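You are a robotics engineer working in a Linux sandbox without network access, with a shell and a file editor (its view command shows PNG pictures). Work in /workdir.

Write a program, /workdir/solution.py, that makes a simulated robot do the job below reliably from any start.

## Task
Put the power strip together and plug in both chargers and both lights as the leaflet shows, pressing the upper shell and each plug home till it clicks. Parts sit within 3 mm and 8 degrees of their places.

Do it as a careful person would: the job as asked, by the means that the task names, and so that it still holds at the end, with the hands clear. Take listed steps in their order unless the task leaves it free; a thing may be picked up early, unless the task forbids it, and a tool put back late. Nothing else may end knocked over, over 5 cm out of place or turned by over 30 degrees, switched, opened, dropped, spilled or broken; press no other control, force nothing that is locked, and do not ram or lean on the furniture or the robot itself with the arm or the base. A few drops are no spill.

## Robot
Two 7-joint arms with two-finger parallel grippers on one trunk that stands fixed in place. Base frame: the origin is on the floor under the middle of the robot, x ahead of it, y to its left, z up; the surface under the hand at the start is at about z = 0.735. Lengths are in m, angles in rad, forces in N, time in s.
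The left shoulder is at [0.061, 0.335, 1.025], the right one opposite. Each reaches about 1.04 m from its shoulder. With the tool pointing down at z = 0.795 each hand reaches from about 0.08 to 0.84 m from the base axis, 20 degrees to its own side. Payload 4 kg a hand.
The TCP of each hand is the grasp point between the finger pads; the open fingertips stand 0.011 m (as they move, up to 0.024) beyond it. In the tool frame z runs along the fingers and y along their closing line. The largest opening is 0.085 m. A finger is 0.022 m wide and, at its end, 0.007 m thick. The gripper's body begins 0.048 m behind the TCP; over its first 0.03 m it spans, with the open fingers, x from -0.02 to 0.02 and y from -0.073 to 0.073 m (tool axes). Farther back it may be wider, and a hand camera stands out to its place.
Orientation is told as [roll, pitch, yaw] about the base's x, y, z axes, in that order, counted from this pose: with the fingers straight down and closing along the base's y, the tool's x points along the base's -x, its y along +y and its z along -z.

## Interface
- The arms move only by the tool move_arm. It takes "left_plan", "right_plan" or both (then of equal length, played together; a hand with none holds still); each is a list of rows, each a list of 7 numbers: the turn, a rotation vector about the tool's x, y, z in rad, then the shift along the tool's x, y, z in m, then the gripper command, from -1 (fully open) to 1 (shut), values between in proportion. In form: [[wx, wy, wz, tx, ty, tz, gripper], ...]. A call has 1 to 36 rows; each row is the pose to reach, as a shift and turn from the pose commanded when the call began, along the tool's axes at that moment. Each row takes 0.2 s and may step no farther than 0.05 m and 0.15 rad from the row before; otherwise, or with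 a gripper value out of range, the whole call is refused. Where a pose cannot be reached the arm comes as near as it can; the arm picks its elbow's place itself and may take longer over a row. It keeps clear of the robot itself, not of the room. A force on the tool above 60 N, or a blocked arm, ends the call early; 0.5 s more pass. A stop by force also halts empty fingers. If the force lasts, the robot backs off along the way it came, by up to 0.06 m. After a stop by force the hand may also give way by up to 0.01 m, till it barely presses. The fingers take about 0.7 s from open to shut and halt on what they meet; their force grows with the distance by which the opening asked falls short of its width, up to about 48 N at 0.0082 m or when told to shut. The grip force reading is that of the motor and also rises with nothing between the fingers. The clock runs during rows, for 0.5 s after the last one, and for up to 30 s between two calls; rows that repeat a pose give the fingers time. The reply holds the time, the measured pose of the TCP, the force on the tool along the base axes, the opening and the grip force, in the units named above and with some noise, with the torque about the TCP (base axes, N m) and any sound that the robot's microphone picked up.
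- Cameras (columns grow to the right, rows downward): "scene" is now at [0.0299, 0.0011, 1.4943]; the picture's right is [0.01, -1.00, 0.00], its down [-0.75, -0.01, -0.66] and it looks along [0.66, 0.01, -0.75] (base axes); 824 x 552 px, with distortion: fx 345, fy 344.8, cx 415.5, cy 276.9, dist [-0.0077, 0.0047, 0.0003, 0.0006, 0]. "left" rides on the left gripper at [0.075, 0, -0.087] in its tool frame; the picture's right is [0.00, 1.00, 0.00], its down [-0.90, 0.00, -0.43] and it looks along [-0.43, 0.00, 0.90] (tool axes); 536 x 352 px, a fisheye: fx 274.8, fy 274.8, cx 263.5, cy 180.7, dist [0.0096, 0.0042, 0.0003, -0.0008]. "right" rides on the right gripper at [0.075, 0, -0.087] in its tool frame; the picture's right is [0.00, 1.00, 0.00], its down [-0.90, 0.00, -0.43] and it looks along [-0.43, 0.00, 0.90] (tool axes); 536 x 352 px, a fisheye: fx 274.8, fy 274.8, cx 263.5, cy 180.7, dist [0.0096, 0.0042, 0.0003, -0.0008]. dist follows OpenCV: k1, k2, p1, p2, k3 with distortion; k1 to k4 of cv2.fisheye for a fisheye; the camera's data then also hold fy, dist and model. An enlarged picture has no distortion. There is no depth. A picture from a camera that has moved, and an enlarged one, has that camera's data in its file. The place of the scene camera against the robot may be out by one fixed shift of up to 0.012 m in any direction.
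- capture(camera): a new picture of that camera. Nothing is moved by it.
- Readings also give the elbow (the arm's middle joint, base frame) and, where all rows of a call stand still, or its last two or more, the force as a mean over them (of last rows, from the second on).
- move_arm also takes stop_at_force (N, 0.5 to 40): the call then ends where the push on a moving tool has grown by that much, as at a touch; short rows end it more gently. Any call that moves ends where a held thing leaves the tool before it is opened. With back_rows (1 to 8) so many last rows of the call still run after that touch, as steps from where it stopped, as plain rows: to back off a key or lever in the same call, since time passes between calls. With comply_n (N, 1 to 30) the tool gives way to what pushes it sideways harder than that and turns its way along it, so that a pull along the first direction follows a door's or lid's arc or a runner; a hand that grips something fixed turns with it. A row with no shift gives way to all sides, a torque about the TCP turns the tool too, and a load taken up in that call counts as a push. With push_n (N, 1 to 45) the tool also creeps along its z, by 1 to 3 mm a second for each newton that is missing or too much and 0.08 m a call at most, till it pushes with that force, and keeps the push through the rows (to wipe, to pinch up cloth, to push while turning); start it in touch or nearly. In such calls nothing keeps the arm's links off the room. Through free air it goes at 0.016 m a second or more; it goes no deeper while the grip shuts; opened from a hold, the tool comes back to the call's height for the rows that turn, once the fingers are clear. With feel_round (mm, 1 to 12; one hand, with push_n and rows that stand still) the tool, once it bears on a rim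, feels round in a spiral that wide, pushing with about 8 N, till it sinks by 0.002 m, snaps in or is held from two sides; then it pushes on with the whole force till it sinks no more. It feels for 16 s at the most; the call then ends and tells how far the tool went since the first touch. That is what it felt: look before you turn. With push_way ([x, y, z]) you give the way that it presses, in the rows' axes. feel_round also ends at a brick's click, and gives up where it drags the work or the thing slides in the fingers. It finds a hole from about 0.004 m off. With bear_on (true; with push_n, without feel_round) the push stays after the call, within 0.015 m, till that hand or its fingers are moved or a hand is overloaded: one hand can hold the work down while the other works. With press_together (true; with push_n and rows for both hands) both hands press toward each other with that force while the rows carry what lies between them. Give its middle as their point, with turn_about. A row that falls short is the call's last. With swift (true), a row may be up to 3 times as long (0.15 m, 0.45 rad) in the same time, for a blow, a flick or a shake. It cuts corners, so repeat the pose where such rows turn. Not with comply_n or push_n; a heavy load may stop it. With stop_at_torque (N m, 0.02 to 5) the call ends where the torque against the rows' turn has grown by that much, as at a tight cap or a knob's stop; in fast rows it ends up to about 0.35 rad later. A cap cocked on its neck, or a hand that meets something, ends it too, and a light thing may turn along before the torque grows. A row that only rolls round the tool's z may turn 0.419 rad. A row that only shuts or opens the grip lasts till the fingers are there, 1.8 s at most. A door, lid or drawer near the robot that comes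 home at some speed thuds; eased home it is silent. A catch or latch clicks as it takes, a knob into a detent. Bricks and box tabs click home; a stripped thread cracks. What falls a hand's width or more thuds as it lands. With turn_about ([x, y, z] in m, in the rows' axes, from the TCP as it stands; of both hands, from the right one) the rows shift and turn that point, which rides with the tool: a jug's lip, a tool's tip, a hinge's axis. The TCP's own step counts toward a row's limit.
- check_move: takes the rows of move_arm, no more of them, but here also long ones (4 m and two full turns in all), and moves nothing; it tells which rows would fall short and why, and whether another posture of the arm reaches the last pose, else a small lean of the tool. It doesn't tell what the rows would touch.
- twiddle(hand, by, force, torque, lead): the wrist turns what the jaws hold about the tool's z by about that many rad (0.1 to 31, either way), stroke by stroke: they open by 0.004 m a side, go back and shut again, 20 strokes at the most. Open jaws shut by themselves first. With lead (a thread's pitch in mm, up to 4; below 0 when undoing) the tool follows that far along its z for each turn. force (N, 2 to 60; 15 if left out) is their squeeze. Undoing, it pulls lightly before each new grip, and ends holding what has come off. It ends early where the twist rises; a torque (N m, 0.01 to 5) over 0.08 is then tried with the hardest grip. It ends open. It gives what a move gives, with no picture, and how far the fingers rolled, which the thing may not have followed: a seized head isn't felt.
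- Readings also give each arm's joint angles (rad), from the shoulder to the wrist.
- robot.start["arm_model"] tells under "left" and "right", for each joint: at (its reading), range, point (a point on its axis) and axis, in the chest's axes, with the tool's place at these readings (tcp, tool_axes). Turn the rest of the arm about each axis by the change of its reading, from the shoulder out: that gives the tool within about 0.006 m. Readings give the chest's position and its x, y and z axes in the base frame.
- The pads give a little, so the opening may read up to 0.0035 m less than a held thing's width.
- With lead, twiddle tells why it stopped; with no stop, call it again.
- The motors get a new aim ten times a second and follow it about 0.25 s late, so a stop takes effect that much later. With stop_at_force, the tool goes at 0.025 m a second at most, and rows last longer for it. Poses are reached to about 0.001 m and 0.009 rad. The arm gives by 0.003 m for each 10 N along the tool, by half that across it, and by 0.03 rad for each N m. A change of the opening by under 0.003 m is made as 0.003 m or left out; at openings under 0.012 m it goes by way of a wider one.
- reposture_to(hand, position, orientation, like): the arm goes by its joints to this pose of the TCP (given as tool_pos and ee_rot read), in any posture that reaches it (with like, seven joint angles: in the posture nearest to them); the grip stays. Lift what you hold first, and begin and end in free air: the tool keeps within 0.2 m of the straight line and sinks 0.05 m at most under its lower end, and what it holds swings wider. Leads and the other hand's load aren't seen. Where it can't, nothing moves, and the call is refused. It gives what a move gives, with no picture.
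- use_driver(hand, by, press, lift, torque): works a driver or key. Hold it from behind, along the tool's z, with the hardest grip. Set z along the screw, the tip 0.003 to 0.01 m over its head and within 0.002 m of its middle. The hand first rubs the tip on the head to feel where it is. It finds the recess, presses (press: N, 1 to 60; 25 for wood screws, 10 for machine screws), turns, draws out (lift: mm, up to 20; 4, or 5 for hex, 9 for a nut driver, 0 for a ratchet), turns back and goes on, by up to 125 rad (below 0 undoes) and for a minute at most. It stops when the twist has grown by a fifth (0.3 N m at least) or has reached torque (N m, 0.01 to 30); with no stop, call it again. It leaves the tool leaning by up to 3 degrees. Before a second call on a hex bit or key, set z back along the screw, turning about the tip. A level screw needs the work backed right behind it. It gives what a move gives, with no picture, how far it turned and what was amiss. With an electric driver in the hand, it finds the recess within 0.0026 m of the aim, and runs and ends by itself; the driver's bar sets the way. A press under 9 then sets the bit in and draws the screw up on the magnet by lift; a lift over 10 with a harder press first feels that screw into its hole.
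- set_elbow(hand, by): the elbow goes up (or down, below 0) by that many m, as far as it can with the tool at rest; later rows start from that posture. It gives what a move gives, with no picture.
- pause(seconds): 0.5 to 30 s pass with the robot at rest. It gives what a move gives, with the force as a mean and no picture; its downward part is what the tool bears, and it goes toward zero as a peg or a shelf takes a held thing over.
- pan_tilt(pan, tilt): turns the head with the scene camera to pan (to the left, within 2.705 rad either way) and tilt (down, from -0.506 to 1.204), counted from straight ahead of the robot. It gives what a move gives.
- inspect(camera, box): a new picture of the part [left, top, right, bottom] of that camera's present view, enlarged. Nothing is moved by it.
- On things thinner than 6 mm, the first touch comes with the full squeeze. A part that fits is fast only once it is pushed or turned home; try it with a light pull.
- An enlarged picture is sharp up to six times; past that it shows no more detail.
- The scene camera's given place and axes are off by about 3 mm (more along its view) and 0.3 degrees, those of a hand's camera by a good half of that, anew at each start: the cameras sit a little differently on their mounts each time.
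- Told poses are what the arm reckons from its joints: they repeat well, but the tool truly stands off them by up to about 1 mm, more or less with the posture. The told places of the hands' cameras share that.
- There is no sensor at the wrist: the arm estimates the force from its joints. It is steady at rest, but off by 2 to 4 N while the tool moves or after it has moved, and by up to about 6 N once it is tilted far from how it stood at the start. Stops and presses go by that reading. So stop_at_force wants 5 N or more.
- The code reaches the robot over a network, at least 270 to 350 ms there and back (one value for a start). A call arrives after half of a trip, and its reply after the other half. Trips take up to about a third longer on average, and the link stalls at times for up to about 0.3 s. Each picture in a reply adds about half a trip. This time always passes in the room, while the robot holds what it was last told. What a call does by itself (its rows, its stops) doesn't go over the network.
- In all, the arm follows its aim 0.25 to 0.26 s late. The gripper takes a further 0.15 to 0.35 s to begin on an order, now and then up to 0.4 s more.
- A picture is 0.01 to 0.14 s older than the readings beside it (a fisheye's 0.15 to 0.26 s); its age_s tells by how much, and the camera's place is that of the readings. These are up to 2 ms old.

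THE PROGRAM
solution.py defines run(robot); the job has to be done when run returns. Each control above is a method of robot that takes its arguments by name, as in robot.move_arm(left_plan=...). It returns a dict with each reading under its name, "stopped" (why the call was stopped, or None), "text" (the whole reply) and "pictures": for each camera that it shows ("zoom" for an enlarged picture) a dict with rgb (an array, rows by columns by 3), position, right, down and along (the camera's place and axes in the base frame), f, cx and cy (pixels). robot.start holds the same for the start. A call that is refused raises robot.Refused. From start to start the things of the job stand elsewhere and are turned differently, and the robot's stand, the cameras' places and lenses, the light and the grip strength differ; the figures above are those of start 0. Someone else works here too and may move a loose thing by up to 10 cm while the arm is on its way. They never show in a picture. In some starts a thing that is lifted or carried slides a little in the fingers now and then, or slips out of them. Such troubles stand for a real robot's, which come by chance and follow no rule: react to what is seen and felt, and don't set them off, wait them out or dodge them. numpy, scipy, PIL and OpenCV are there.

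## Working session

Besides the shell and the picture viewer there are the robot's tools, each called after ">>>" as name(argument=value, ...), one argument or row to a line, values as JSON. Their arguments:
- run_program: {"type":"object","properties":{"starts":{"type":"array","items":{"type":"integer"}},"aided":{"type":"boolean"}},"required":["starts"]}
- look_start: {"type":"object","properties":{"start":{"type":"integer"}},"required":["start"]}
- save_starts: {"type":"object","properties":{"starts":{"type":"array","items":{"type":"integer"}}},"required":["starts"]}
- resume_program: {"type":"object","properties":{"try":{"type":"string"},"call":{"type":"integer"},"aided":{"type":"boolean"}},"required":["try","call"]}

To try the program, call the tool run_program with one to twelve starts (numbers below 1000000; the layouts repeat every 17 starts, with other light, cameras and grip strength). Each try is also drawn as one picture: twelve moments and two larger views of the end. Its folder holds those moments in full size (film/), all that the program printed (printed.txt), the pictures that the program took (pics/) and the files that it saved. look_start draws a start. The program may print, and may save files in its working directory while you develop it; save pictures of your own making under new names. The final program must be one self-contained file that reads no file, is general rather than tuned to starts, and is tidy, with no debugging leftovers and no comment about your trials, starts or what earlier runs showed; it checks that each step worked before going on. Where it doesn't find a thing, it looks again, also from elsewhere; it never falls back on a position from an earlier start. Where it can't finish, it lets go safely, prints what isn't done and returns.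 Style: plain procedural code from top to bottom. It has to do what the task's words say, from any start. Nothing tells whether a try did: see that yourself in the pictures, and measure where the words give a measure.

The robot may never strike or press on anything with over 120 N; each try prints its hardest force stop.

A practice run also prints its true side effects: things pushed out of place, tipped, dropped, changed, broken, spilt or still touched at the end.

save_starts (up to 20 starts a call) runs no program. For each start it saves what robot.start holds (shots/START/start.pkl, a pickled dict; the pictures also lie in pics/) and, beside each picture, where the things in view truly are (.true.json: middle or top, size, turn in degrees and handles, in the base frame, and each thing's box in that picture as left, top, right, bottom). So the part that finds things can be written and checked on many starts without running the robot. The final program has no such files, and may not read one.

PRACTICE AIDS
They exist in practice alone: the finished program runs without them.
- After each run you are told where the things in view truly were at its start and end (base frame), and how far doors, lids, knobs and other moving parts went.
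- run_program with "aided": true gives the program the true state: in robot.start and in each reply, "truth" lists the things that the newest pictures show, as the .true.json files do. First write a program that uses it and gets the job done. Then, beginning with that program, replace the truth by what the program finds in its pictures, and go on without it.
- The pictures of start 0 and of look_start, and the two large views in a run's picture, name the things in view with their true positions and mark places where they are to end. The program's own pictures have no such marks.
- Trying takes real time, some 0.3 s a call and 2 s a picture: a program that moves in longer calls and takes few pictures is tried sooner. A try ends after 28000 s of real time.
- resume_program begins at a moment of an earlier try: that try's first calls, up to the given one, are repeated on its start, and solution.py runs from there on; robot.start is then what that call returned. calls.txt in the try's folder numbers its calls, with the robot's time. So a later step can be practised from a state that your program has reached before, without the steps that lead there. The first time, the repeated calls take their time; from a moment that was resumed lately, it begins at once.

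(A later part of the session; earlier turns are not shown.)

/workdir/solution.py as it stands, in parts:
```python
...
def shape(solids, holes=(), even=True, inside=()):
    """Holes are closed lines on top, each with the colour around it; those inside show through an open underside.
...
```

View /tmp/a.png

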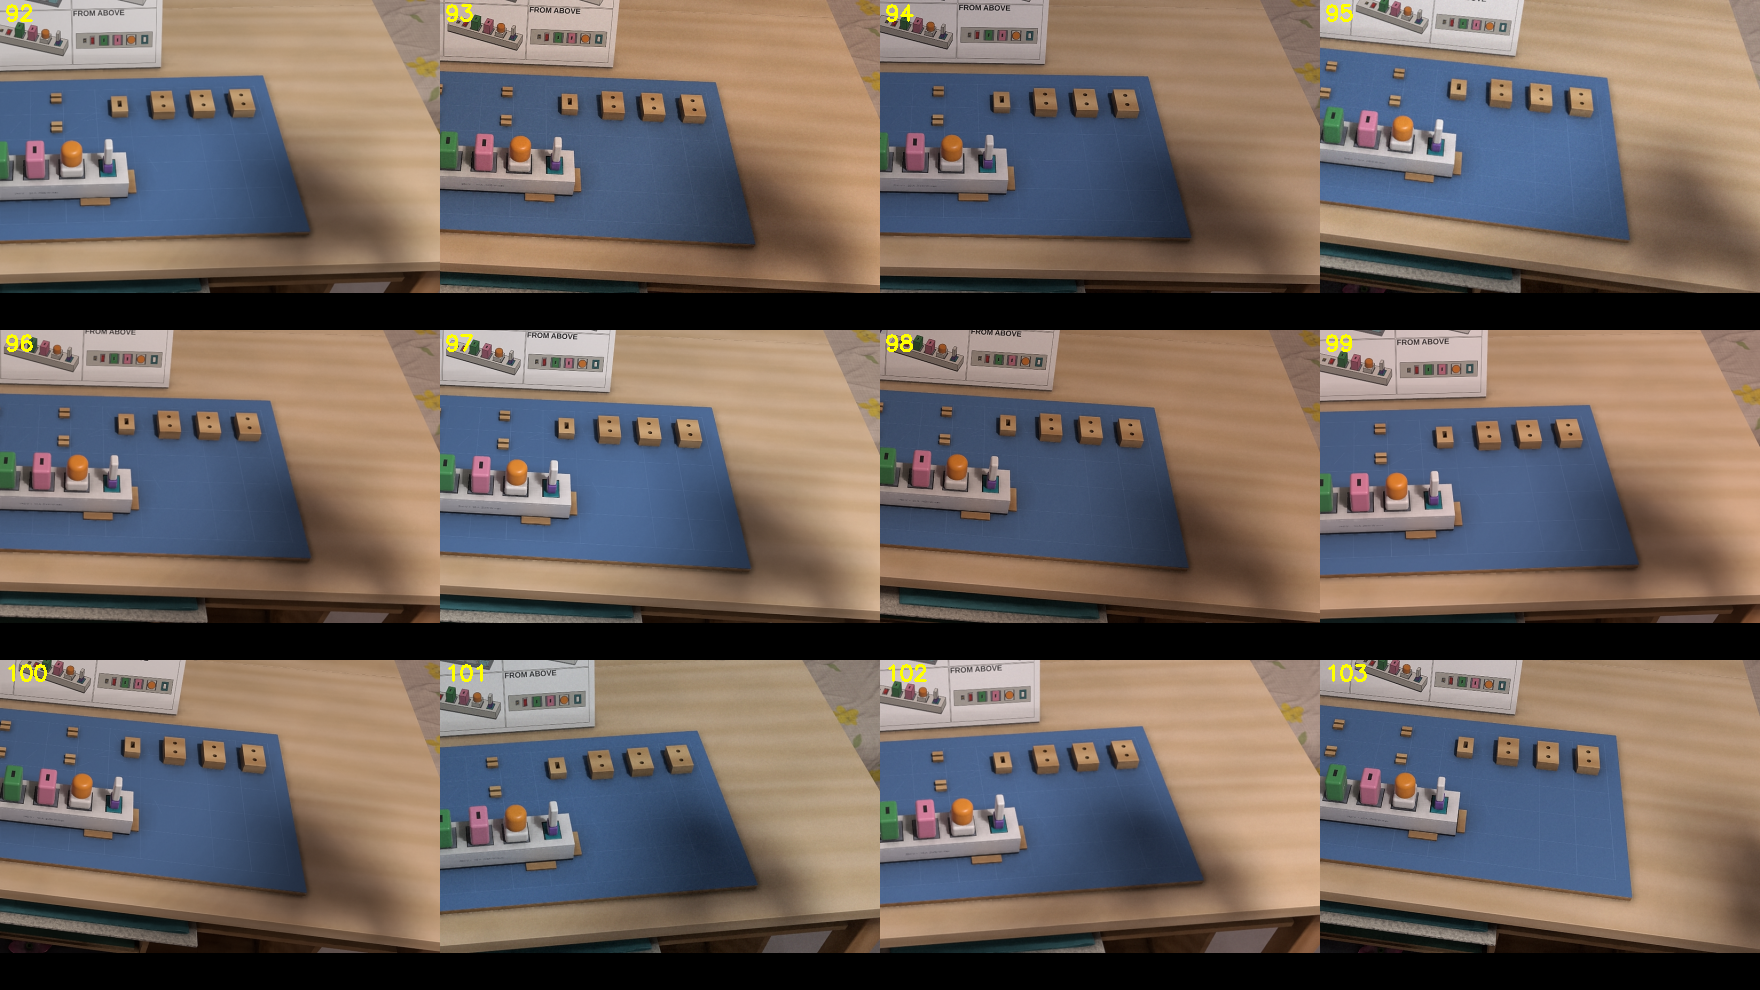

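```bash
cd /workdir && cat src/i_steps.py
```

```text
# ---------------------------------------------------------------------------
# Taking a part and putting it in.
# ---------------------------------------------------------------------------

SQUEEZE = 9.0
SEAT_SLACK = 3.5
GIVE = 0.4
PUSH_STEP = 13.0
GENTLE_PUSH = 12.0
FIRM_PUSH = 29.0
HARDEST_PUSH = 52.0


def first_feasible(world, thing, plans):
    """The first of the plans that hasn't failed twice and that the robot says it can reach."""
    for plan in [plan for plan in plans if untried(thing, plan)][:10]:
        start, end = thing["pose"] @ plan["grasp"], plan["target"] @ plan["grasp"]
        park(world, OTHER[plan["hand"]])
        if in_reach(world, plan["hand"], [raised(start, LOOK_RISE), start, raised(end, 60), end]):
            return plan
    return None


def choose_plan(world, thing, aside):
    """A plan to put a thing in, to pass it on or to move it to a better place first; with aside, only to move it."""
    kind, maps = KINDS[thing["kind"]], graded_maps(world, thing)
    picks = picks_for(world, thing["kind"], thing["pose"], maps)
    plan = None if aside else first_feasible(world, thing, seating_plans(world, thing, picks, maps))
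    if plan is None and not aside and np.ptp(kind["body"]["skin"][:, 0]) > 100:
        plan = first_feasible(world, thing, passing_plans(world, thing, picks, maps))
    if plan is None or (plan["worth"] < -3.5 and thing["stagings"] < 2 and kind["reversible"]):
        return first_feasible(world, thing, staging_plans(world, thing, picks, maps)) or plan
    return plan


def untried(thing, plan):
    misses = [off_by(thing["pose"] @ plan["grasp"], earlier) for earlier in thing["grips"]]
    return sum(gap < 5 and twist < 0.25 for gap, twist in misses) < 2


def approach(world, thing, aside=False):
    """Brings a hand over a thing, with a plan that still suits what the hand's camera shows there."""
    for _ in range(5):
        plan, planned = choose_plan(world, thing, aside), thing["pose"]
        if plan is None:
            return None
        travel(world, plan["hand"], raised(planned @ plan["grasp"], LOOK_RISE), plan["opening"])
        look_closely(world, plan["hand"], thing)
        grip = thing["pose"] @ plan["grasp"]
        clear = clearance_grades(graded_maps(world, thing), grip[:3, :3], grip[None, :3, 3], plan["width"],
                                 (plan["opening"] - plan["width"]) / 2)[0]
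        if clear and alike(body_of(thing), planned, thing["pose"], 8, 0.15):
            return plan
    raise Trouble(f"the {thing['kind']} keeps showing in a different place")


def close_on(world, thing, plan):
    """Shuts the fingers on a thing that lies between them, and notes how they hold it."""
    hand, arm = plan["hand"], world[plan["hand"]]
    follow(world, hand, [arm["aim"]], max(0.0, plan["width"] - SQUEEZE), touching=True)
    if not -min(3.6, plan["width"] / 2) < arm["width"] - plan["width"] < 2:
        follow(world, hand, [arm["aim"]], plan["opening"], touching=True)
        thing.update(views=[], fallen=True)
        raise Trouble(f"the fingers didn't close squarely on the {thing['kind']}")
    grasp = inv(thing["pose"]) @ arm["pose"]
    grasp[:3, 3] += grasp[:3, 1] * ((plan["grasp"] - grasp)[:3, 3] @ grasp[:3, 1])
    arm.update(load=thing, grasp=grasp, held_width=arm["width"], origin=thing["pose"])
    thing.update(clicks=world["clicks"], views=[], presses=0)


def grip(world, thing, plan):
    """Takes hold of a thing from above. A fallen bar gives little to hold, so the fingertips feel their way deeper."""
    hand, pose = plan["hand"], thing["pose"] @ plan["grasp"]
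    thing["grips"].append(pose)
    go(world, hand, raised(pose, 0.7 * LOOK_RISE), step=15.0)
    short = lower(world, hand, pose)
    if short > 2.5:
        thing.update(views=[], flat=False)
        raise Trouble(f"the fingers met something on the way to the {thing['kind']}")
    if thing["kind"] == "contact bar" and (thing["fallen"] or "onward" in plan):
        lower(world, hand, raised(pose, -4), step=1.0)
        move(world, hand, raised(pose, height_over(world, hand, pose)), touching=True)
    close_on(world, thing, plan)
    for other in neighbours(world, thing, 5):
        other["views"] = []


def pass_on(world, plan):
    """Gives the held thing to the other hand."""
    hand, onward = plan["hand"], plan["onward"]
    arm, thing, taker = world[hand], world[hand]["load"], onward["hand"]
    travel(world, hand, plan["target"] @ arm["grasp"])
    held, back = arm["pose"] @ inv(arm["grasp"]), frame((0, 0, -LOOK_RISE))
    go(world, taker, held @ onward["grasp"] @ back, opening=onward["opening"], settle=2)
    view = enlarge(world, taker, apply(held, body_of(thing)["skin"]), 18)
    thing["pose"], score, _ = fit_pose(body_of(thing), held, [view], (3, 3, 0.5, 2, 0.5, 10),
                                       [(hand_cover(arm["width"]), arm["pose"])], (12, 5, 2, 1, 0.6), held)
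    if score < 0.2:
        raise Trouble(f"the {thing['kind']} isn't seen in the fingers")
    go(world, taker, thing["pose"] @ onward["grasp"] @ back, step=15.0)
    go(world, taker, thing["pose"] @ onward["grasp"], step=5.0, stop_at_force=TOUCH)
    close_on(world, thing, onward)
    world[taker]["origin"], arm["load"] = raised(onward["target"], 10), None
    follow(world, hand, [arm["aim"]], plan["opening"], touching=True)
    go(world, hand, arm["aim"] @ back @ back, step=12.0)


def let_go(world, hand):
    arm = world[hand]
    arm["load"]["pose"] = arm["load"]["last"] = arm["pose"] @ inv(arm["grasp"])
    arm["load"] = None
    follow(world, hand, [arm["aim"]], arm["width"] + 1 + 2 * release_spread(arm["width"]), touching=True)
    go(world, hand, raised(arm["aim"], LOOK_RISE + max(0.0, arm["pose"][2, 3] - arm["aim"][2, 3])), step=12.0, settle=1)


def clicked(world, thing):
    """Whether a click has been heard since the thing was last gripped."""
    return world["clicks"] > thing.get("clicks", np.inf)


def press_home(world, hand, thing, home, resting_force, most=HARDEST_PUSH):
    """Pushes straight down, harder and harder, till the thing clicks; but gently while it is high over its place."""
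    arm, start = world[hand], world[hand]["aim"]
    if clicked(world, thing) or "clicks" not in KINDS[thing["kind"]]:
        return
    for _ in range(12):
        force, gap = arm["force"] - resting_force, height_over(world, hand, home)
        wanting = (most if gap < KINDS[thing["kind"]]["clicks"] else GENTLE_PUSH) - force[2]
        if clicked(world, thing) or wanting < 3 or gap < -4:
            break
        step = GIVE * (force * (0.6, 0.6, 0) - min(PUSH_STEP, wanting) * EZ)
        if move(world, hand, moved(arm["aim"], step), step=1.5, settle=1, touching=True):
            break
    move(world, hand, raised(start, height_over(world, hand, start)), step=4.0, touching=True)


def feel_for_seat(world, hand):
    """Lets the tool feel round, with a light push straight down, till what it holds sinks into its seat."""
    arm = world[hand]
    follow(world, hand, [arm["aim"]] * 2, touching=True, feel_round=5, push_n=GENTLE_PUSH,
           push_way=(-arm["aim"][2, :3]).tolist())
    arm["aim"], world["jolted"] = arm["pose"], True


def fingers_across(world, point):
    """The easiest hand, and its pose at a point, with the fingers down and closing across the strip."""
    return easiest(world, [tool_pose(point, turn_of(world["strip"])[2] + turn) for turn in (0, np.pi)])


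def press_on_top(world, thing, goal):
    """Presses a thing that stands in its seat home with the fingertips."""
    kind = KINDS[thing["kind"]]
    opening = kind.get("press_opening", 0.0)
    hand, home = fingers_across(world, apply(goal, (0, 0, kind["body"]["skin"][:, 2].max() + fingertip(opening))))
    travel(world, hand, raised(home, 30), opening)
    home, resting_force = arm_error(world, hand) @ home, world[hand]["force"]
    thing.update(clicks=world["clicks"], views=[], presses=thing["presses"] + 1)
    go_over(world, hand, home)
    lower(world, hand, raised(home, -3), step=3.5)
    press_home(world, hand, thing, raised(home, 1), resting_force)
    go(world, hand, raised(home, LOOK_RISE), step=12.0)
    if not clicked(world, thing):
        raise Trouble(f"the {thing['kind']} doesn't click")


def true_up_bars(world):
    """Stands up and slides back a contact bar that a jolt has moved in its slot, by a pinch at the last socket."""
    hand, middle = fingers_across(world, apply(world["strip"], (SOCKETS[-1], 0, 13.5 + fingertip(3))))
    for _ in range(5):
        travel(world, hand, raised(middle, LOOK_RISE), FULL_OPENING)
        error, crooked = crooked_bars(world, hand)
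        if not crooked:
            return
        bar, slid = crooked[0]
        pinch = moved(error @ middle, bar["goal"][1] * world["strip"][:3, 1])
        go(world, hand, raised(pinch, 20), step=12.0, opening=13.0, settle=4)
        if lower(world, hand, pinch, step=3.0) < 2.5:
            follow(world, hand, [world[hand]["aim"]], 0.0, touching=True)
            move(world, hand, moved(world[hand]["aim"], -slid * world["strip"][:3, 0]), step=1.5, touching=True)
            follow(world, hand, [world[hand]["aim"]], 13.0, touching=True)
        go(world, hand, raised(pinch, LOOK_RISE), step=12.0)
    print("A contact bar still looks crooked in its slot.")


def check_strip(world):
    """Looks over the open strip after a jolt. A module that isn't seen in its seat is to do again."""
    for thing in [thing for thing in world["things"] if thing["done"] and thing["kind"] != "contact bar"]:
        hand = look_from_above(world, centre_of(thing), 190)
        if not seated(world, hand, thing, arm_error(world, hand) @ thing["pose"]):
            thing.update(done=False, flat=False, fallen=True, views=[], presses=0)
    if any(thing["kind"] == "socket insert" for thing in left_to_do(world)):
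        true_up_bars(world)
    world["jolted"] = False


def set_down(world, hand, target):
    """Lowers the held thing straight down till it rests, at about the target's height, and lets go."""
    arm = world[hand]
    lower(world, hand, raised(arm["aim"], (target @ arm["grasp"] - arm["aim"])[2, 3] - 10), step=3.0)
    let_go(world, hand)


def stage(world, hand, target):
    """Moves the held thing to a free place."""
    arm, thing = world[hand], world[hand]["load"]
    travel(world, hand, raised(target @ arm["grasp"], 20))
    look_at_load(world, hand)
    go_over(world, hand, target @ arm["grasp"])
    set_down(world, hand, target)
    thing.update(flat=True, fallen=False, stagings=thing["stagings"] + 1)


def set_in(world, hand, goal):
    """Puts the held thing into its seat and presses it home if it is to click."""
    arm, thing = world[hand], world[hand]["load"]
    kind = KINDS[thing["kind"]]
    drop, aside = kind.get("drop", 0.0), kind.get("aside", 0.0) * world["strip"][:3, 1]
    entered = kind.get("clicks", drop + SEAT_SLACK)
    for _ in range(3):
        travel(world, hand, moved(goal @ arm["grasp"], aside + (kind["depth"] + 20) * EZ))
        look_at_load(world, hand)
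        seen_goal = arm_error(world, hand) @ goal
        home = seen_goal @ arm["grasp"]
        go_over(world, hand, home)
        resting_force = arm["force"]
        if lower(world, hand, raised(home, kind["depth"] + 4)) > 2:
            continue
        lower(world, hand, raised(home, drop or -3), step=2.0)
        press_home(world, hand, thing, home, resting_force, FIRM_PUSH)
        if not clicked(world, thing) and height_over(world, hand, home) > min(entered, 0.6 * kind["depth"]):
            feel_for_seat(world, hand)
        press_home(world, hand, thing, home, resting_force)
        if height_over(world, hand, home) < entered:
            let_go(world, hand)
            if clicked(world, thing) if "clicks" in kind else seated(world, hand, thing, seen_goal):
                return
            thing.update(flat=False, fallen=True)
            raise Trouble(f"the {thing['kind']} isn't home")
    raise Trouble(f"the {thing['kind']} doesn't go into its seat")


def push_clear(world, thing):
    """Pushes a thing with the shut fingertips to where it can be gripped."""
    hand, start, shift = pushing_plan(world, thing)
    travel(world, hand, raised(start, 30), 0.0)
    thing.update(pose=moved(thing["pose"], shift), fallen=True, views=[], grips=[])
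    if lower(world, hand, start, step=3.0) < 2:
        move(world, hand, moved(start, shift + 4 * unit(shift)), step=4.0, touching=True, stop_at_force=TOUCH)
    go(world, hand, moved(world[hand]["aim"], LOOK_RISE * EZ - 10 * unit(shift)), step=12.0)


def clear_away(world, thing):
    """Makes room for the fingers around a thing, by moving a neighbour or else the thing itself."""
    for other in neighbours(world, thing, 30):
        make_sure_of(world, other)
        plan = other["kind"] != "contact bar" and approach(world, other, aside=True)
        if plan:
            grip(world, other, plan)
            return stage(world, plan["hand"], plan["target"])
    push_clear(world, thing)


def seat_under(world, thing):
    """The goal at which a thing already stands, if there is one; it may be yet to press home or to true up."""
    kind = KINDS[thing["kind"]]
    along, across, lean = kind.get("play", (2.7, 2.7, 0.1))
    for goal in goals_of(world, thing):
        shift, turn = apply(inv(goal), centre_of(thing)) - kind["body"]["middle"], turn_of(inv(goal) @ thing["pose"])
        if ((np.abs(shift[:2]) < (along, across)).all() and -4 < shift[2] < kind.get("clicks", SEAT_SLACK)
                and (np.abs(turn) < (lean, 0.1, 0.1)).all()):
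            return goal
    return None


def advance(world, thing):
    """Takes the next step with a thing: frees it, moves it nearer or puts it in. Returns its goal once it is in."""
    if thing["pose"] is None:
        find_again(world, thing)
    make_sure_of(world, thing)
    goal = seat_under(world, thing)
    if goal is not None and thing["presses"] < 2:
        if "clicks" in KINDS[thing["kind"]] and not clicked(world, thing):
            press_on_top(world, thing, goal)
        return goal
    in_doubt = world["jolted"] and thing["kind"] != "contact bar" and not is_done(world, "upper shell")
    if in_doubt and not over_strip(world, apply(thing["pose"], surface_points(body_of(thing)["solids"], [8] * 9))):
        check_strip(world)
    if thing is not left_to_do(world)[0]:
        return None
    in_the_way = in_doubt and world["jolted"] and thing["kind"] in ("socket insert", "upper shell")
    plan = in_the_way and approach(world, thing, aside=True) or approach(world, thing)
    if plan is None:
        clear_away(world, thing)
        return None
    grip(world, thing, plan)
    if "onward" in plan:
        pass_on(world, plan)
        plan = plan["onward"]
    if not plan["seated"]:
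        stage(world, plan["hand"], plan["target"])
        return None
    set_in(world, plan["hand"], plan["target"])
    return plan["target"]


def clear_hands(world):
    """Puts back what is still held, or puts it down where the hand is, and parks both arms."""
    for hand in HANDS:
        arm = world[hand]
        if arm["load"] and arm["width"] < arm["held_width"] - min(4, arm["held_width"] / 2):
            lose_load(arm)
        if arm["load"]:
            with contextlib.suppress(Trouble):
                travel(world, hand, raised(arm["origin"] @ arm["grasp"], 20))
        if arm["load"]:
            arm["load"]["flat"] = False
            set_down(world, hand, arm["origin"])
    for hand in HANDS:
        try:
            park(world, hand)
        except Trouble:
            unwind(world, hand)


# ---------------------------------------------------------------------------
# The job.
# ---------------------------------------------------------------------------

MOST_TRIES = 12
CHECKED_AFTER = ("charging module", "socket insert", "stick lamp")


def run(robot):
    world, troubled = new_world(robot), False
    while left_to_do(world) and left_to_do(world)[0]["tries"] < MOST_TRIES:
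        thing = left_to_do(world)[0]
        thing["tries"] += 1
        try:
            if troubled:
                clear_hands(world)
            troubled = False
            if not world["ready"]:
                get_bearings(world)
            goal = advance(world, thing)
            if goal is not None:
                thing.update(pose=goal, last=goal, done=True, fallen=False)
                if thing["kind"] in CHECKED_AFTER and all(rest["kind"] != thing["kind"] for rest in left_to_do(world)):
                    survey(world, scene_views(world))
        except (Trouble, robot.Refused) as trouble:
            print("Trouble:", trouble)
            troubled = world["jolted"] = True
    try:
        clear_hands(world)
    except (Trouble, robot.Refused) as trouble:
        print("The hands aren't clear:", trouble)
    undone = ", ".join(thing["kind"] for thing in left_to_do(world))
    print(f"Not done: {undone}." if undone else "The power strip is together and all four plugs have clicked home.")
```

>>> run_program(
  starts=[104,105,106,107,108,109,110,111,112,113,114,115],
  aided=false,
)

```text
start 104: the program ran to its end; ended at 700 s after 308 calls; force stops 0; side effects: none; picture: runs/038_start104/film.png
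truly, at the start (base frame, m): brass contact bar middle [0.715, 0.055, 0.751], turned -90.0 degrees; brass contact bar middle [0.775, 0.055, 0.751], turned -90.0 degrees; overload breaker middle [0.58, 0.295, 0.76], turned -84.0 degrees; rocker module middle [0.59, 0.23, 0.761], turned -95.0 degrees; charging module middle [0.67, 0.285, 0.759], turned -86.0 degrees; socket insert middle [0.76, 0.28, 0.759], turned -87.0 degrees; socket insert middle [0.75, 0.2, 0.759], turned -96.0 degrees; socket insert middle [0.628, -0.292, 0.759], turned 28.0 degrees; upper shell middle [0.67, 0.365, 0.759], turned 0.0 degrees; green travel charger middle [0.877, -0.3, 0.747], turned -65.0 degrees; pink travel charger middle [0.802, -0.352, 0.747], turned -39.0 degrees; orange night light middle [0.549, -0.25, 0.759], turned 118.0 degrees; purple stick lamp middle [0.75, -0.095, 0.777], turned -90.0 degrees; lower shell middle [0.61, 0.04, 0.75], turned -90.0 degrees; blue work board middle [0.67, 0.04, 0.748], turned -90.0 degrees; teal pyjama shorts middle [0.735, 0.094, 0.635], its own corners (two of the hem, then the upper outer ends) [[0.499, 0.412, 0.639], [0.495, -0.222, 0.639], [0.975, -0.107, 0.639], [0.977, 0.287, 0.644]], the middle of its top edge [0.977, 0.092, 0.635], 100% lying open
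truly, at the end (base frame, m): brass contact bar middle [0.601, 0.03, 0.755], turned -90.0 degrees; brass contact bar middle [0.62, 0.03, 0.755], turned -90.0 degrees; overload breaker middle [0.611, 0.145, 0.764], turned -90.0 degrees; rocker module middle [0.611, 0.118, 0.765], turned -90.0 degrees; charging module middle [0.61, -0.068, 0.763], turned -90.0 degrees; socket insert middle [0.611, 0.076, 0.763], turned -90.0 degrees; socket insert middle [0.611, 0.029, 0.763], turned -90.0 degrees; socket insert middle [0.611, -0.019, 0.763], turned 90.0 degrees; upper shell middle [0.611, 0.041, 0.763], turned -90.0 degrees; green travel charger middle [0.612, 0.077, 0.79], turned 90.0 degrees; pink travel charger middle [0.612, 0.029, 0.791], turned -90.0 degrees; orange night light middle [0.612, -0.019, 0.793], turned -90.0 degrees; purple stick lamp middle [0.61, -0.068, 0.798], turned -90.0 degrees
Trouble: the socket insert slipped out of the fingers
The power strip is together and all four plugs have clicked home.

start 105: the program ran to its end; ended at 699 s after 304 calls; force stops 0; side effects: none; picture: runs/038_start105/film.png
truly, at the start (base frame, m): brass contact bar middle [0.715, 0.105, 0.751], turned -90.0 degrees; brass contact bar middle [0.775, 0.105, 0.751], turned -90.0 degrees; overload breaker middle [0.58, 0.345, 0.76], turned -84.0 degrees; rocker module middle [0.59, 0.28, 0.761], turned -95.0 degrees; charging module middle [0.67, 0.335, 0.759], turned -86.0 degrees; socket insert middle [0.76, 0.33, 0.759], turned -87.0 degrees; socket insert middle [0.75, 0.25, 0.759], turned -96.0 degrees; socket insert middle [0.823, -0.227, 0.754], turned -57.0 degrees; upper shell middle [0.67, 0.415, 0.759], turned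 0.0 degrees; green travel charger middle [0.75, -0.17, 0.773], turned -90.0 degrees; pink travel charger middle [0.597, -0.23, 0.756], turned 33.0 degrees; orange night light middle [0.686, -0.254, 0.759], turned -31.0 degrees; purple stick lamp middle [0.75, -0.045, 0.777], turned -90.0 degrees; lower shell middle [0.61, 0.09, 0.75], turned -90.0 degrees; blue work board middle [0.67, 0.09, 0.748], turned -90.0 degrees; teal pyjama shorts middle [0.729, 0.227, 0.635], its own corners (two of the hem, then the upper outer ends) [[0.49, 0.543, 0.639], [0.492, -0.091, 0.639], [0.971, 0.029, 0.639], [0.969, 0.422, 0.644]], the middle of its top edge [0.97, 0.228, 0.635], 100% lying open
truly, at the end (base frame, m): brass contact bar middle [0.6, 0.078, 0.755], turned -90.0 degrees; brass contact bar middle [0.619, 0.078, 0.755], turned -90.0 degrees; overload breaker middle [0.609, 0.194, 0.764], turned -90.0 degrees; rocker module middle [0.61, 0.167, 0.765], turned -90.0 degrees; charging module middle [0.609, -0.018, 0.763], turned -90.0 degrees; socket insert middle [0.61, 0.127, 0.763], turned -90.0 degrees; socket insert middle [0.609, 0.078, 0.763], turned -90.0 degrees; socket insert middle [0.609, 0.03, 0.763], turned 90.0 degrees; upper shell middle [0.61, 0.091, 0.763], turned -90.0 degrees; green travel charger middle [0.611, 0.127, 0.791], turned -90.0 degrees; pink travel charger middle [0.61, 0.079, 0.791], turned -90.0 degrees; orange night light middle [0.61, 0.031, 0.793], turned -90.0 degrees; purple stick lamp middle [0.61, -0.018, 0.798], turned -90.0 degrees
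Trouble: the rocker module isn't where it was
The power strip is together and all four plugs have clicked home.

start 106: the program ran to its end; ended at 876 s after 349 calls; force stops 0; side effects: none; picture: runs/038_start106/film.png
truly, at the start (base frame, m): brass contact bar middle [0.715, 0.155, 0.751], turned -90.0 degrees; brass contact bar middle [0.775, 0.155, 0.751], turned -90.0 degrees; overload breaker middle [0.58, 0.395, 0.76], turned -84.0 degrees; rocker module middle [0.59, 0.33, 0.761], turned -95.0 degrees; charging module middle [0.67, 0.385, 0.759], turned -86.0 degrees; socket insert middle [0.76, 0.38, 0.759], turned -87.0 degrees; socket insert middle [0.75, 0.3, 0.759], turned -96.0 degrees; socket insert middle [0.61, -0.075, 0.759], turned -82.0 degrees; upper shell middle [0.67, 0.465, 0.759], turned 0.0 degrees; green travel charger middle [0.775, -0.256, 0.75], turned -90.0 degrees; pink travel charger middle [0.837, -0.192, 0.753], turned 0.0 degrees; orange night light middle [0.622, -0.161, 0.759], turned -28.0 degrees; purple stick lamp middle [0.75, 0.005, 0.777], turned -90.0 degrees; lower shell middle [0.61, 0.14, 0.75], turned -90.0 degrees; blue work board middle [0.67, 0.14, 0.748], turned -90.0 degrees
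truly, at the end (base frame, m): brass contact bar middle [0.601, 0.128, 0.755], turned -90.0 degrees; brass contact bar middle [0.619, 0.128, 0.755], turned -90.0 degrees; overload breaker middle [0.611, 0.244, 0.764], turned -90.0 degrees; rocker module middle [0.61, 0.218, 0.765], turned -90.0 degrees; charging module middle [0.609, 0.032, 0.763], turned -90.0 degrees; socket insert middle [0.611, 0.176, 0.763], turned -90.0 degrees; socket insert middle [0.611, 0.128, 0.763], turned -90.0 degrees; socket insert middle [0.61, 0.081, 0.763], turned -90.0 degrees; upper shell middle [0.61, 0.14, 0.763], turned -90.0 degrees; green travel charger middle [0.611, 0.176, 0.791], turned -90.0 degrees; pink travel charger middle [0.611, 0.128, 0.79], turned -90.0 degrees; orange night light middle [0.611, 0.08, 0.793], turned -90.0 degrees; purple stick lamp middle [0.609, 0.032, 0.798], turned -90.0 degrees
Trouble: the upper shell slipped out of the fingers
The power strip is together and all four plugs have clicked home.

start 107: the program ran to its end; ended at 650 s after 281 calls; force stops 0; side effects: none; picture: runs/038_start107/film.png
truly, at the start (base frame, m): brass contact bar middle [0.715, 0.055, 0.751], turned -90.0 degrees; brass contact bar middle [0.775, 0.055, 0.751], turned -90.0 degrees; overload breaker middle [0.58, 0.295, 0.76], turned -84.0 degrees; rocker module middle [0.59, 0.23, 0.761], turned -95.0 degrees; charging module middle [0.67, 0.285, 0.759], turned -86.0 degrees; socket insert middle [0.76, 0.28, 0.759], turned -87.0 degrees; socket insert middle [0.75, 0.2, 0.759], turned -96.0 degrees; socket insert middle [0.579, -0.259, 0.759], turned -12.0 degrees; upper shell middle [0.67, 0.365, 0.759], turned 0.0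 degrees; green travel charger middle [0.65, -0.246, 0.756], turned -71.0 degrees; pink travel charger middle [0.861, -0.218, 0.747], turned -86.0 degrees; orange night light middle [0.733, -0.246, 0.775], turned 42.0 degrees; purple stick lamp middle [0.75, -0.095, 0.777], turned -90.0 degrees; lower shell middle [0.61, 0.04, 0.75], turned -90.0 degrees; blue work board middle [0.67, 0.04, 0.748], turned -90.0 degrees
truly, at the end (base frame, m): brass contact bar middle [0.601, 0.028, 0.755], turned -90.0 degrees; brass contact bar middle [0.62, 0.029, 0.755], turned -90.0 degrees; overload breaker middle [0.611, 0.144, 0.764], turned -90.0 degrees; rocker module middle [0.611, 0.116, 0.765], turned -90.0 degrees; charging module middle [0.61, -0.069, 0.763], turned -90.0 degrees; socket insert middle [0.611, 0.076, 0.763], turned -90.0 degrees; socket insert middle [0.611, 0.028, 0.763], turned -90.0 degrees; socket insert middle [0.611, -0.02, 0.763], turned 90.0 degrees; upper shell middle [0.611, 0.039, 0.763], turned -90.0 degrees; green travel charger middle [0.612, 0.075, 0.791], turned -90.0 degrees; pink travel charger middle [0.612, 0.027, 0.791], turned -90.0 degrees; orange night light middle [0.612, -0.021, 0.793], turned 90.0 degrees; purple stick lamp middle [0.61, -0.069, 0.798], turned -90.0 degrees
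The power strip is together and all four plugs have clicked home.

start 108: the program ran to its end; ended at 694 s after 312 calls; force stops 0; side effects: none; picture: runs/038_start108/film.png
truly, at the start (base frame, m): brass contact bar middle [0.715, 0.005, 0.751], turned -90.0 degrees; brass contact bar middle [0.775, 0.005, 0.751], turned -90.0 degrees; overload breaker middle [0.58, 0.245, 0.76], turned -84.0 degrees; rocker module middle [0.59, 0.18, 0.761], turned -95.0 degrees; charging module middle [0.67, 0.235, 0.759], turned -86.0 degrees; socket insert middle [0.76, 0.23, 0.759], turned -87.0 degrees; socket insert middle [0.75, 0.15, 0.759], turned -96.0 degrees; socket insert middle [0.863, -0.413, 0.75], turned 130.0 degrees; upper shell middle [0.67, 0.315, 0.759], turned 0.0 degrees; green travel charger middle [0.688, -0.299, 0.756], turned -49.0 degrees; pink travel charger middle [0.845, -0.277, 0.75], turned 1.0 degrees; orange night light middle [0.654, -0.359, 0.759], turned 103.0 degrees; purple stick lamp middle [0.75, -0.145, 0.777], turned -90.0 degrees; lower shell middle [0.61, -0.01, 0.75], turned -90.0 degrees; blue work board middle [0.67, -0.01, 0.748], turned -90.0 degrees
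truly, at the end (base frame, m): brass contact bar middle [0.6, -0.023, 0.755], turned -90.0 degrees; brass contact bar middle [0.619, -0.023, 0.755], turned -90.0 degrees; overload breaker middle [0.61, 0.093, 0.764], turned -90.0 degrees; rocker module middle [0.609, 0.066, 0.765], turned -90.0 degrees; charging module middle [0.61, -0.119, 0.763], turned -90.0 degrees; socket insert middle [0.61, 0.025, 0.763], turned -89.0 degrees; socket insert middle [0.61, -0.023, 0.763], turned -90.0 degrees; socket insert middle [0.61, -0.071, 0.763], turned 90.0 degrees; upper shell middle [0.61, -0.011, 0.763], turned -90.0 degrees; green travel charger middle [0.611, 0.025, 0.79], turned 90.0 degrees; pink travel charger middle [0.611, -0.023, 0.791], turned -90.0 degrees; orange night light middle [0.611, -0.071, 0.793], turned -90.0 degrees; purple stick lamp middle [0.61, -0.119, 0.798], turned -90.0 degrees
Trouble: the socket insert isn't home
The power strip is together and all four plugs have clicked home.

start 109: the program ran to its end; ended at 692 s after 309 calls; force stops 0; side effects: none; picture: runs/038_start109/film.png
truly, at the start (base frame, m): brass contact bar middle [0.715, 0.055, 0.751], turned -90.0 degrees; brass contact bar middle [0.775, 0.055, 0.751], turned -90.0 degrees; overload breaker middle [0.58, 0.295, 0.76], turned -84.0 degrees; rocker module middle [0.59, 0.23, 0.761], turned -95.0 degrees; charging module middle [0.67, 0.285, 0.759], turned -86.0 degrees; socket insert middle [0.76, 0.28, 0.759], turned -87.0 degrees; socket insert middle [0.75, 0.2, 0.759], turned -96.0 degrees; socket insert middle [0.8, -0.343, 0.754], turned -179.0 degrees; upper shell middle [0.67, 0.365, 0.759], turned 0.0 degrees; green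 travel charger middle [0.623, -0.268, 0.756], turned 75.0 degrees; pink travel charger middle [0.686, -0.234, 0.756], turned -98.0 degrees; orange night light middle [0.714, -0.326, 0.759], turned 91.0 degrees; purple stick lamp middle [0.75, -0.095, 0.777], turned -90.0 degrees; lower shell middle [0.61, 0.04, 0.75], turned -90.0 degrees; blue work board middle [0.67, 0.04, 0.748], turned -90.0 degrees
truly, at the end (base frame, m): brass contact bar middle [0.6, 0.029, 0.755], turned -90.0 degrees; brass contact bar middle [0.619, 0.03, 0.755], turned -90.0 degrees; overload breaker middle [0.61, 0.145, 0.764], turned -90.0 degrees; rocker module middle [0.61, 0.117, 0.765], turned -90.0 degrees; charging module middle [0.609, -0.067, 0.763], turned -90.0 degrees; socket insert middle [0.61, 0.077, 0.763], turned -90.0 degrees; socket insert middle [0.61, 0.029, 0.763], turned -90.0 degrees; socket insert middle [0.609, -0.019, 0.763], turned -90.0 degrees; upper shell middle [0.609, 0.041, 0.763], turned -90.0 degrees; green travel charger middle [0.61, 0.077, 0.791], turned -90.0 degrees; pink travel charger middle [0.61, 0.029, 0.791], turned -90.0 degrees; orange night light middle [0.61, -0.019, 0.793], turned -90.0 degrees; purple stick lamp middle [0.61, -0.067, 0.798], turned -90.0 degrees
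Trouble: the socket insert isn't where it was
The power strip is together and all four plugs have clicked home.

start 110: the program ran to its end; ended at 650 s after 284 calls; force stops 0; side effects: none; picture: runs/038_start110/film.png
truly, at the start (base frame, m): brass contact bar middle [0.715, 0.055, 0.751], turned -90.0 degrees; brass contact bar middle [0.775, 0.055, 0.751], turned -90.0 degrees; overload breaker middle [0.58, 0.295, 0.76], turned -84.0 degrees; rocker module middle [0.59, 0.23, 0.761], turned -95.0 degrees; charging module middle [0.67, 0.285, 0.759], turned -86.0 degrees; socket insert middle [0.76, 0.28, 0.759], turned -87.0 degrees; socket insert middle [0.75, 0.2, 0.759], turned -96.0 degrees; socket insert middle [0.61, -0.175, 0.759], turned -82.0 degrees; upper shell middle [0.67, 0.365, 0.759], turned 0.0 degrees; green travel charger middle [0.596, -0.257, 0.756], turned 6.0 degrees; pink travel charger middle [0.742, -0.318, 0.756], turned -94.0 degrees; orange night light middle [0.646, -0.235, 0.759], turned -120.0 degrees; purple stick lamp middle [0.75, -0.095, 0.777], turned -90.0 degrees; lower shell middle [0.61, 0.04, 0.75], turned -90.0 degrees; blue work board middle [0.67, 0.04, 0.748], turned -90.0 degrees
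truly, at the end (base frame, m): brass contact bar middle [0.6, 0.028, 0.755], turned -90.0 degrees; brass contact bar middle [0.619, 0.028, 0.755], turned -90.0 degrees; overload breaker middle [0.61, 0.144, 0.764], turned -90.0 degrees; rocker module middle [0.61, 0.117, 0.765], turned -90.0 degrees; charging module middle [0.61, -0.068, 0.763], turned -90.0 degrees; socket insert middle [0.61, 0.076, 0.763], turned -90.0 degrees; socket insert middle [0.61, 0.028, 0.763], turned -89.0 degrees; socket insert middle [0.611, -0.02, 0.763], turned -90.0 degrees; upper shell middle [0.61, 0.04, 0.763], turned -90.0 degrees; green travel charger middle [0.611, 0.076, 0.79], turned 90.0 degrees; pink travel charger middle [0.611, 0.028, 0.791], turned -90.0 degrees; orange night light middle [0.611, -0.02, 0.793], turned -90.0 degrees; purple stick lamp middle [0.61, -0.068, 0.798], turned -90.0 degrees
The power strip is together and all four plugs have clicked home.

start 111: the program ran to its end; ended at 666 s after 287 calls; force stops 0; side effects: none; picture: runs/038_start111/film.png
truly, at the start (base frame, m): brass contact bar middle [0.715, 0.055, 0.751], turned -90.0 degrees; brass contact bar middle [0.775, 0.055, 0.751], turned -90.0 degrees; overload breaker middle [0.58, 0.295, 0.76], turned -84.0 degrees; rocker module middle [0.59, 0.23, 0.761], turned -95.0 degrees; charging module middle [0.67, 0.285, 0.759], turned -86.0 degrees; socket insert middle [0.76, 0.28, 0.759], turned -87.0 degrees; socket insert middle [0.75, 0.2, 0.759], turned -96.0 degrees; socket insert middle [0.61, -0.175, 0.759], turned -82.0 degrees; upper shell middle [0.67, 0.365, 0.759], turned 0.0 degrees; green travel charger middle [0.654, -0.279, 0.756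], turned 32.0 degrees; pink travel charger middle [0.793, -0.368, 0.747], turned -106.0 degrees; orange night light middle [0.81, -0.274, 0.759], turned 50.0 degrees; purple stick lamp middle [0.75, -0.095, 0.777], turned -90.0 degrees; lower shell middle [0.61, 0.04, 0.75], turned -90.0 degrees; blue work board middle [0.67, 0.04, 0.748], turned -90.0 degrees
truly, at the end (base frame, m): brass contact bar middle [0.6, 0.026, 0.755], turned -90.0 degrees; brass contact bar middle [0.619, 0.027, 0.755], turned -90.0 degrees; overload breaker middle [0.61, 0.143, 0.764], turned -90.0 degrees; rocker module middle [0.61, 0.116, 0.765], turned -90.0 degrees; charging module middle [0.609, -0.069, 0.763], turned -90.0 degrees; socket insert middle [0.61, 0.076, 0.763], turned -90.0 degrees; socket insert middle [0.61, 0.027, 0.763], turned -90.0 degrees; socket insert middle [0.61, -0.021, 0.763], turned -90.0 degrees; upper shell middle [0.61, 0.039, 0.763], turned -90.0 degrees; green travel charger middle [0.611, 0.075, 0.791], turned -90.0 degrees; pink travel charger middle [0.611, 0.027, 0.791], turned -90.0 degrees; orange night light middle [0.61, -0.021, 0.793], turned -90.0 degrees; purple stick lamp middle [0.609, -0.069, 0.797], turned -90.0 degrees
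The power strip is together and all four plugs have clicked home.

start 112: the program ran to its end; ended at 677 s after 297 calls; force stops 0; side effects: none; picture: runs/038_start112/film.png
truly, at the start (base frame, m): brass contact bar middle [0.715, 0.105, 0.751], turned -90.0 degrees; brass contact bar middle [0.775, 0.105, 0.751], turned -90.0 degrees; overload breaker middle [0.58, 0.345, 0.76], turned -84.0 degrees; rocker module middle [0.59, 0.28, 0.761], turned -95.0 degrees; charging module middle [0.67, 0.335, 0.759], turned -86.0 degrees; socket insert middle [0.76, 0.33, 0.759], turned -87.0 degrees; socket insert middle [0.75, 0.25, 0.759], turned -96.0 degrees; socket insert middle [0.646, -0.279, 0.759], turned -123.0 degrees; upper shell middle [0.67, 0.415, 0.759], turned 0.0 degrees; green travel charger middle [0.792, -0.252, 0.756], turned -100.0 degrees; pink travel charger middle [0.616, -0.209, 0.756], turned -99.0 degrees; orange night light middle [0.736, -0.27, 0.759], turned -69.0 degrees; purple stick lamp middle [0.75, -0.045, 0.777], turned -90.0 degrees; lower shell middle [0.61, 0.09, 0.75], turned -90.0 degrees; blue work board middle [0.67, 0.09, 0.748], turned -90.0 degrees
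truly, at the end (base frame, m): brass contact bar middle [0.6, 0.078, 0.755], turned -90.0 degrees; brass contact bar middle [0.619, 0.078, 0.755], turned -90.0 degrees; overload breaker middle [0.61, 0.194, 0.764], turned -90.0 degrees; rocker module middle [0.609, 0.167, 0.765], turned -90.0 degrees; charging module middle [0.609, -0.018, 0.763], turned -90.0 degrees; socket insert middle [0.61, 0.126, 0.763], turned -90.0 degrees; socket insert middle [0.61, 0.078, 0.763], turned -90.0 degrees; socket insert middle [0.61, 0.03, 0.763], turned -90.0 degrees; upper shell middle [0.61, 0.09, 0.763], turned -90.0 degrees; green travel charger middle [0.61, 0.126, 0.791], turned 90.0 degrees; pink travel charger middle [0.61, 0.078, 0.791], turned -90.0 degrees; orange night light middle [0.611, 0.03, 0.793], turned -90.0 degrees; purple stick lamp middle [0.609, -0.018, 0.798], turned -90.0 degrees
The power strip is together and all four plugs have clicked home.

start 113: the program ran to its end; ended at 807 s after 338 calls; force stops 0; side effects: none; picture: runs/038_start113/film.png
truly, at the start (base frame, m): brass contact bar middle [0.715, 0.055, 0.751], turned -90.0 degrees; brass contact bar middle [0.775, 0.055, 0.751], turned -90.0 degrees; overload breaker middle [0.58, 0.295, 0.76], turned -84.0 degrees; rocker module middle [0.59, 0.23, 0.761], turned -95.0 degrees; charging module middle [0.67, 0.285, 0.759], turned -86.0 degrees; socket insert middle [0.76, 0.28, 0.759], turned -87.0 degrees; socket insert middle [0.75, 0.2, 0.759], turned -96.0 degrees; socket insert middle [0.576, -0.252, 0.759], turned 119.0 degrees; upper shell middle [0.67, 0.365, 0.759], turned 0.0 degrees; green travel charger middle [0.765, -0.359, 0.747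], turned -137.0 degrees; pink travel charger middle [0.847, -0.243, 0.747], turned -78.0 degrees; orange night light middle [0.646, -0.308, 0.759], turned -112.0 degrees; purple stick lamp middle [0.75, -0.095, 0.777], turned -90.0 degrees; lower shell middle [0.61, 0.04, 0.75], turned -90.0 degrees; blue work board middle [0.67, 0.04, 0.748], turned -90.0 degrees
truly, at the end (base frame, m): brass contact bar middle [0.601, 0.027, 0.755], turned -90.0 degrees; brass contact bar middle [0.62, 0.028, 0.755], turned -90.0 degrees; overload breaker middle [0.61, 0.144, 0.764], turned -90.0 degrees; rocker module middle [0.61, 0.118, 0.765], turned -90.0 degrees; charging module middle [0.61, -0.068, 0.763], turned -90.0 degrees; socket insert middle [0.61, 0.076, 0.763], turned -90.0 degrees; socket insert middle [0.61, 0.028, 0.763], turned -90.0 degrees; socket insert middle [0.61, -0.02, 0.763], turned 90.0 degrees; upper shell middle [0.61, 0.04, 0.763], turned -90.0 degrees; green travel charger middle [0.611, 0.076, 0.791], turned 90.0 degrees; pink travel charger middle [0.611, 0.028, 0.791], turned -90.0 degrees; orange night light middle [0.611, -0.02, 0.793], turned -90.0 degrees; purple stick lamp middle [0.61, -0.068, 0.797], turned -90.0 degrees
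Trouble: the socket insert slipped out of the fingers
The power strip is together and all four plugs have clicked home.

start 114: the program ran to its end; ended at 781 s after 330 calls; force stops 0; side effects: none; picture: runs/038_start114/film.png
truly, at the start (base frame, m): brass contact bar middle [0.715, 0.055, 0.751], turned -90.0 degrees; brass contact bar middle [0.775, 0.055, 0.751], turned -90.0 degrees; overload breaker middle [0.58, 0.295, 0.76], turned -84.0 degrees; rocker module middle [0.59, 0.23, 0.761], turned -95.0 degrees; charging module middle [0.67, 0.285, 0.759], turned -86.0 degrees; socket insert middle [0.76, 0.28, 0.759], turned -87.0 degrees; socket insert middle [0.75, 0.2, 0.759], turned -96.0 degrees; socket insert middle [0.66, -0.314, 0.759], turned -82.0 degrees; upper shell middle [0.67, 0.365, 0.759], turned 0.0 degrees; green travel charger middle [0.796, -0.244, 0.756], turned -95.0 degrees; pink travel charger middle [0.714, -0.311, 0.756], turned -50.0 degrees; orange night light middle [0.668, -0.231, 0.759], turned 5.0 degrees; purple stick lamp middle [0.75, -0.095, 0.777], turned -90.0 degrees; lower shell middle [0.61, 0.04, 0.75], turned -90.0 degrees; blue work board middle [0.67, 0.04, 0.748], turned -90.0 degrees
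truly, at the end (base frame, m): brass contact bar middle [0.6, 0.028, 0.755], turned -90.0 degrees; brass contact bar middle [0.619, 0.028, 0.755], turned -90.0 degrees; overload breaker middle [0.61, 0.144, 0.764], turned -90.0 degrees; rocker module middle [0.609, 0.117, 0.765], turned -90.0 degrees; charging module middle [0.609, -0.069, 0.763], turned -90.0 degrees; socket insert middle [0.61, 0.076, 0.763], turned -90.0 degrees; socket insert middle [0.61, 0.027, 0.763], turned -90.0 degrees; socket insert middle [0.609, -0.02, 0.763], turned -90.0 degrees; upper shell middle [0.61, 0.04, 0.763], turned -90.0 degrees; green travel charger middle [0.611, 0.076, 0.791], turned 90.0 degrees; pink travel charger middle [0.611, 0.028, 0.791], turned -90.0 degrees; orange night light middle [0.61, -0.02, 0.793], turned -90.0 degrees; purple stick lamp middle [0.61, -0.069, 0.797], turned -90.0 degrees
The power strip is together and all four plugs have clicked home.

start 115: the program ran to its end; ended at 779 s after 340 calls; force stops 0; side effects: none; picture: runs/038_start115/film.png
truly, at the start (base frame, m): brass contact bar middle [0.715, 0.055, 0.751], turned -90.0 degrees; brass contact bar middle [0.775, 0.055, 0.751], turned -90.0 degrees; overload breaker middle [0.58, 0.295, 0.76], turned -84.0 degrees; rocker module middle [0.59, 0.23, 0.761], turned -95.0 degrees; charging module middle [0.67, 0.285, 0.759], turned -86.0 degrees; socket insert middle [0.76, 0.28, 0.759], turned -87.0 degrees; socket insert middle [0.75, 0.2, 0.759], turned -96.0 degrees; socket insert middle [0.626, -0.271, 0.759], turned 179.0 degrees; upper shell middle [0.67, 0.365, 0.759], turned 0.0 degrees; green travel charger middle [0.75, -0.22, 0.773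], turned -90.0 degrees; pink travel charger middle [0.558, -0.235, 0.756], turned -58.0 degrees; orange night light middle [0.8, -0.254, 0.759], turned -163.0 degrees; purple stick lamp middle [0.75, -0.095, 0.777], turned -90.0 degrees; lower shell middle [0.61, 0.04, 0.75], turned -90.0 degrees; blue work board middle [0.67, 0.04, 0.748], turned -90.0 degrees
truly, at the end (base frame, m): brass contact bar middle [0.6, 0.03, 0.755], turned -90.0 degrees; brass contact bar middle [0.619, 0.028, 0.755], turned -90.0 degrees; overload breaker middle [0.61, 0.145, 0.764], turned -90.0 degrees; rocker module middle [0.609, 0.118, 0.765], turned -90.0 degrees; charging module middle [0.609, -0.068, 0.763], turned -90.0 degrees; socket insert middle [0.61, 0.076, 0.763], turned -90.0 degrees; socket insert middle [0.61, 0.029, 0.763], turned -90.0 degrees; socket insert middle [0.61, -0.019, 0.763], turned -90.0 degrees; upper shell middle [0.609, 0.04, 0.763], turned -90.0 degrees; green travel charger middle [0.611, 0.076, 0.791], turned -90.0 degrees; pink travel charger middle [0.61, 0.028, 0.791], turned -90.0 degrees; orange night light middle [0.61, -0.02, 0.792], turned -90.0 degrees; purple stick lamp middle [0.609, -0.068, 0.798], turned -90.0 degrees
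Trouble: the socket insert slipped out of the fingers
Trouble: the socket insert isn't where it was
The power strip is together and all four plugs have clicked home.
```

```bash
cd /workdir && cmp solution.py /tmp/solution_037.py && cmp solution.py runs/038_start115/solution.py && echo same && python3 - <<'E'
import glob,cv2,numpy as np
tiles=[]
for s in range(104,116):
    p=sorted(glob.glob(f'runs/038_start{s}/pics/*.png'))
    im=cv2.imread(p[-2])
    im=cv2.resize(im,(480,int(480*im.shape[0]/im.shape[1])),interpolation=cv2.INTER_AREA)
    t=np.zeros((320,480,3),np.uint8); h=min(320,im.shape[0]); o=(im.shape[0]-h)//2; t[:h]=im[o:o+h]
    cv2.putText(t,str(s),(5,20),0,0.7,(0,255,255),2); tiles.append(t)
cv2.imwrite('/tmp/a.png',np.vstack([np.hstack(tiles[i:i+4]) for i in (0,4,8)]))
E
cat runs/03[78]_*/printed.txt | sort | uniq -c; grep -l slipped runs/03[78]_*/printed.txt | wc -l; grep -n "#" solution.py | grep -v -- "-----" | cut -c1-150
```

```text
same
     24 The power strip is together and all four plugs have clicked home.
      1 Trouble: the fingers met something on the way to the socket insert
      1 Trouble: the fingers met something on the way to the upper shell
      1 Trouble: the green charger slipped out of the fingers
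      1 Trouble: the pink charger isn't where it was
      3 Trouble: the rocker module isn't where it was
      1 Trouble: the socket insert isn't home
      5 Trouble: the socket insert isn't where it was
      4 Trouble: the socket insert slipped out of the fingers
      2 Trouble: the upper shell slipped out of the fingers
6
12:# Rigid frames. All lengths in this file are millimetres, all angles radians.
63:# Shapes: solids (boxes and cylinders, sharp or rounded) and lines drawn on them.
137:# The kit. In a part's own frame x runs along the strip, y across it and z up from its foot.
138:# The strip's frame lies on the board under the lower shell's middle, with x away from "MAINS IN".
188:# For each kind of part: its shape, the colour that gives it away, the faces to grip, the depth of its seat and
189:# whether it is reversible (may go in turned by half a turn). Where they apply: the height over its place below
190:# which it is pressed hard till it clicks, the drop from which it is let into its slot and its play there, how far
191:# it slides in the fingers, how far aside it is held while the seat is looked at, and the opening with which
192:# fingertips press on it.
239:# The leaflet's steps, in order: each part and where its foot sits in the strip's frame.
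249:# The hand, in the tool's frame.
293:# Colours and pictures.
296:# Each colour: a tolerance and a chain of points in the plane of log(red / green) and log(blue / green).
367:# Fitting shapes to the edges in pictures.
514:# Moving the arms and taking pictures.
664:# Finding things. A thing is a dict with its kind, its goal, its pose (None while unknown) and its last known pose,
665:# the close pictures that show it as it lies now, and whether it is done, lies flat, or has fallen and may lie any way.
968:# Room for the hand: height maps of what stands on the table, one cell to the millimetre.
973:# Grades of clearance, each as a distance aside and a distance above.
1036:# Choosing how to grip a part so that the same grip can also put it where it is to go.
1271:# Getting about.
1366:# Looking: with the head camera over the whole table, with the hand cameras from close by.
1673:# Taking a part and putting it in.
1997:# The job.
```

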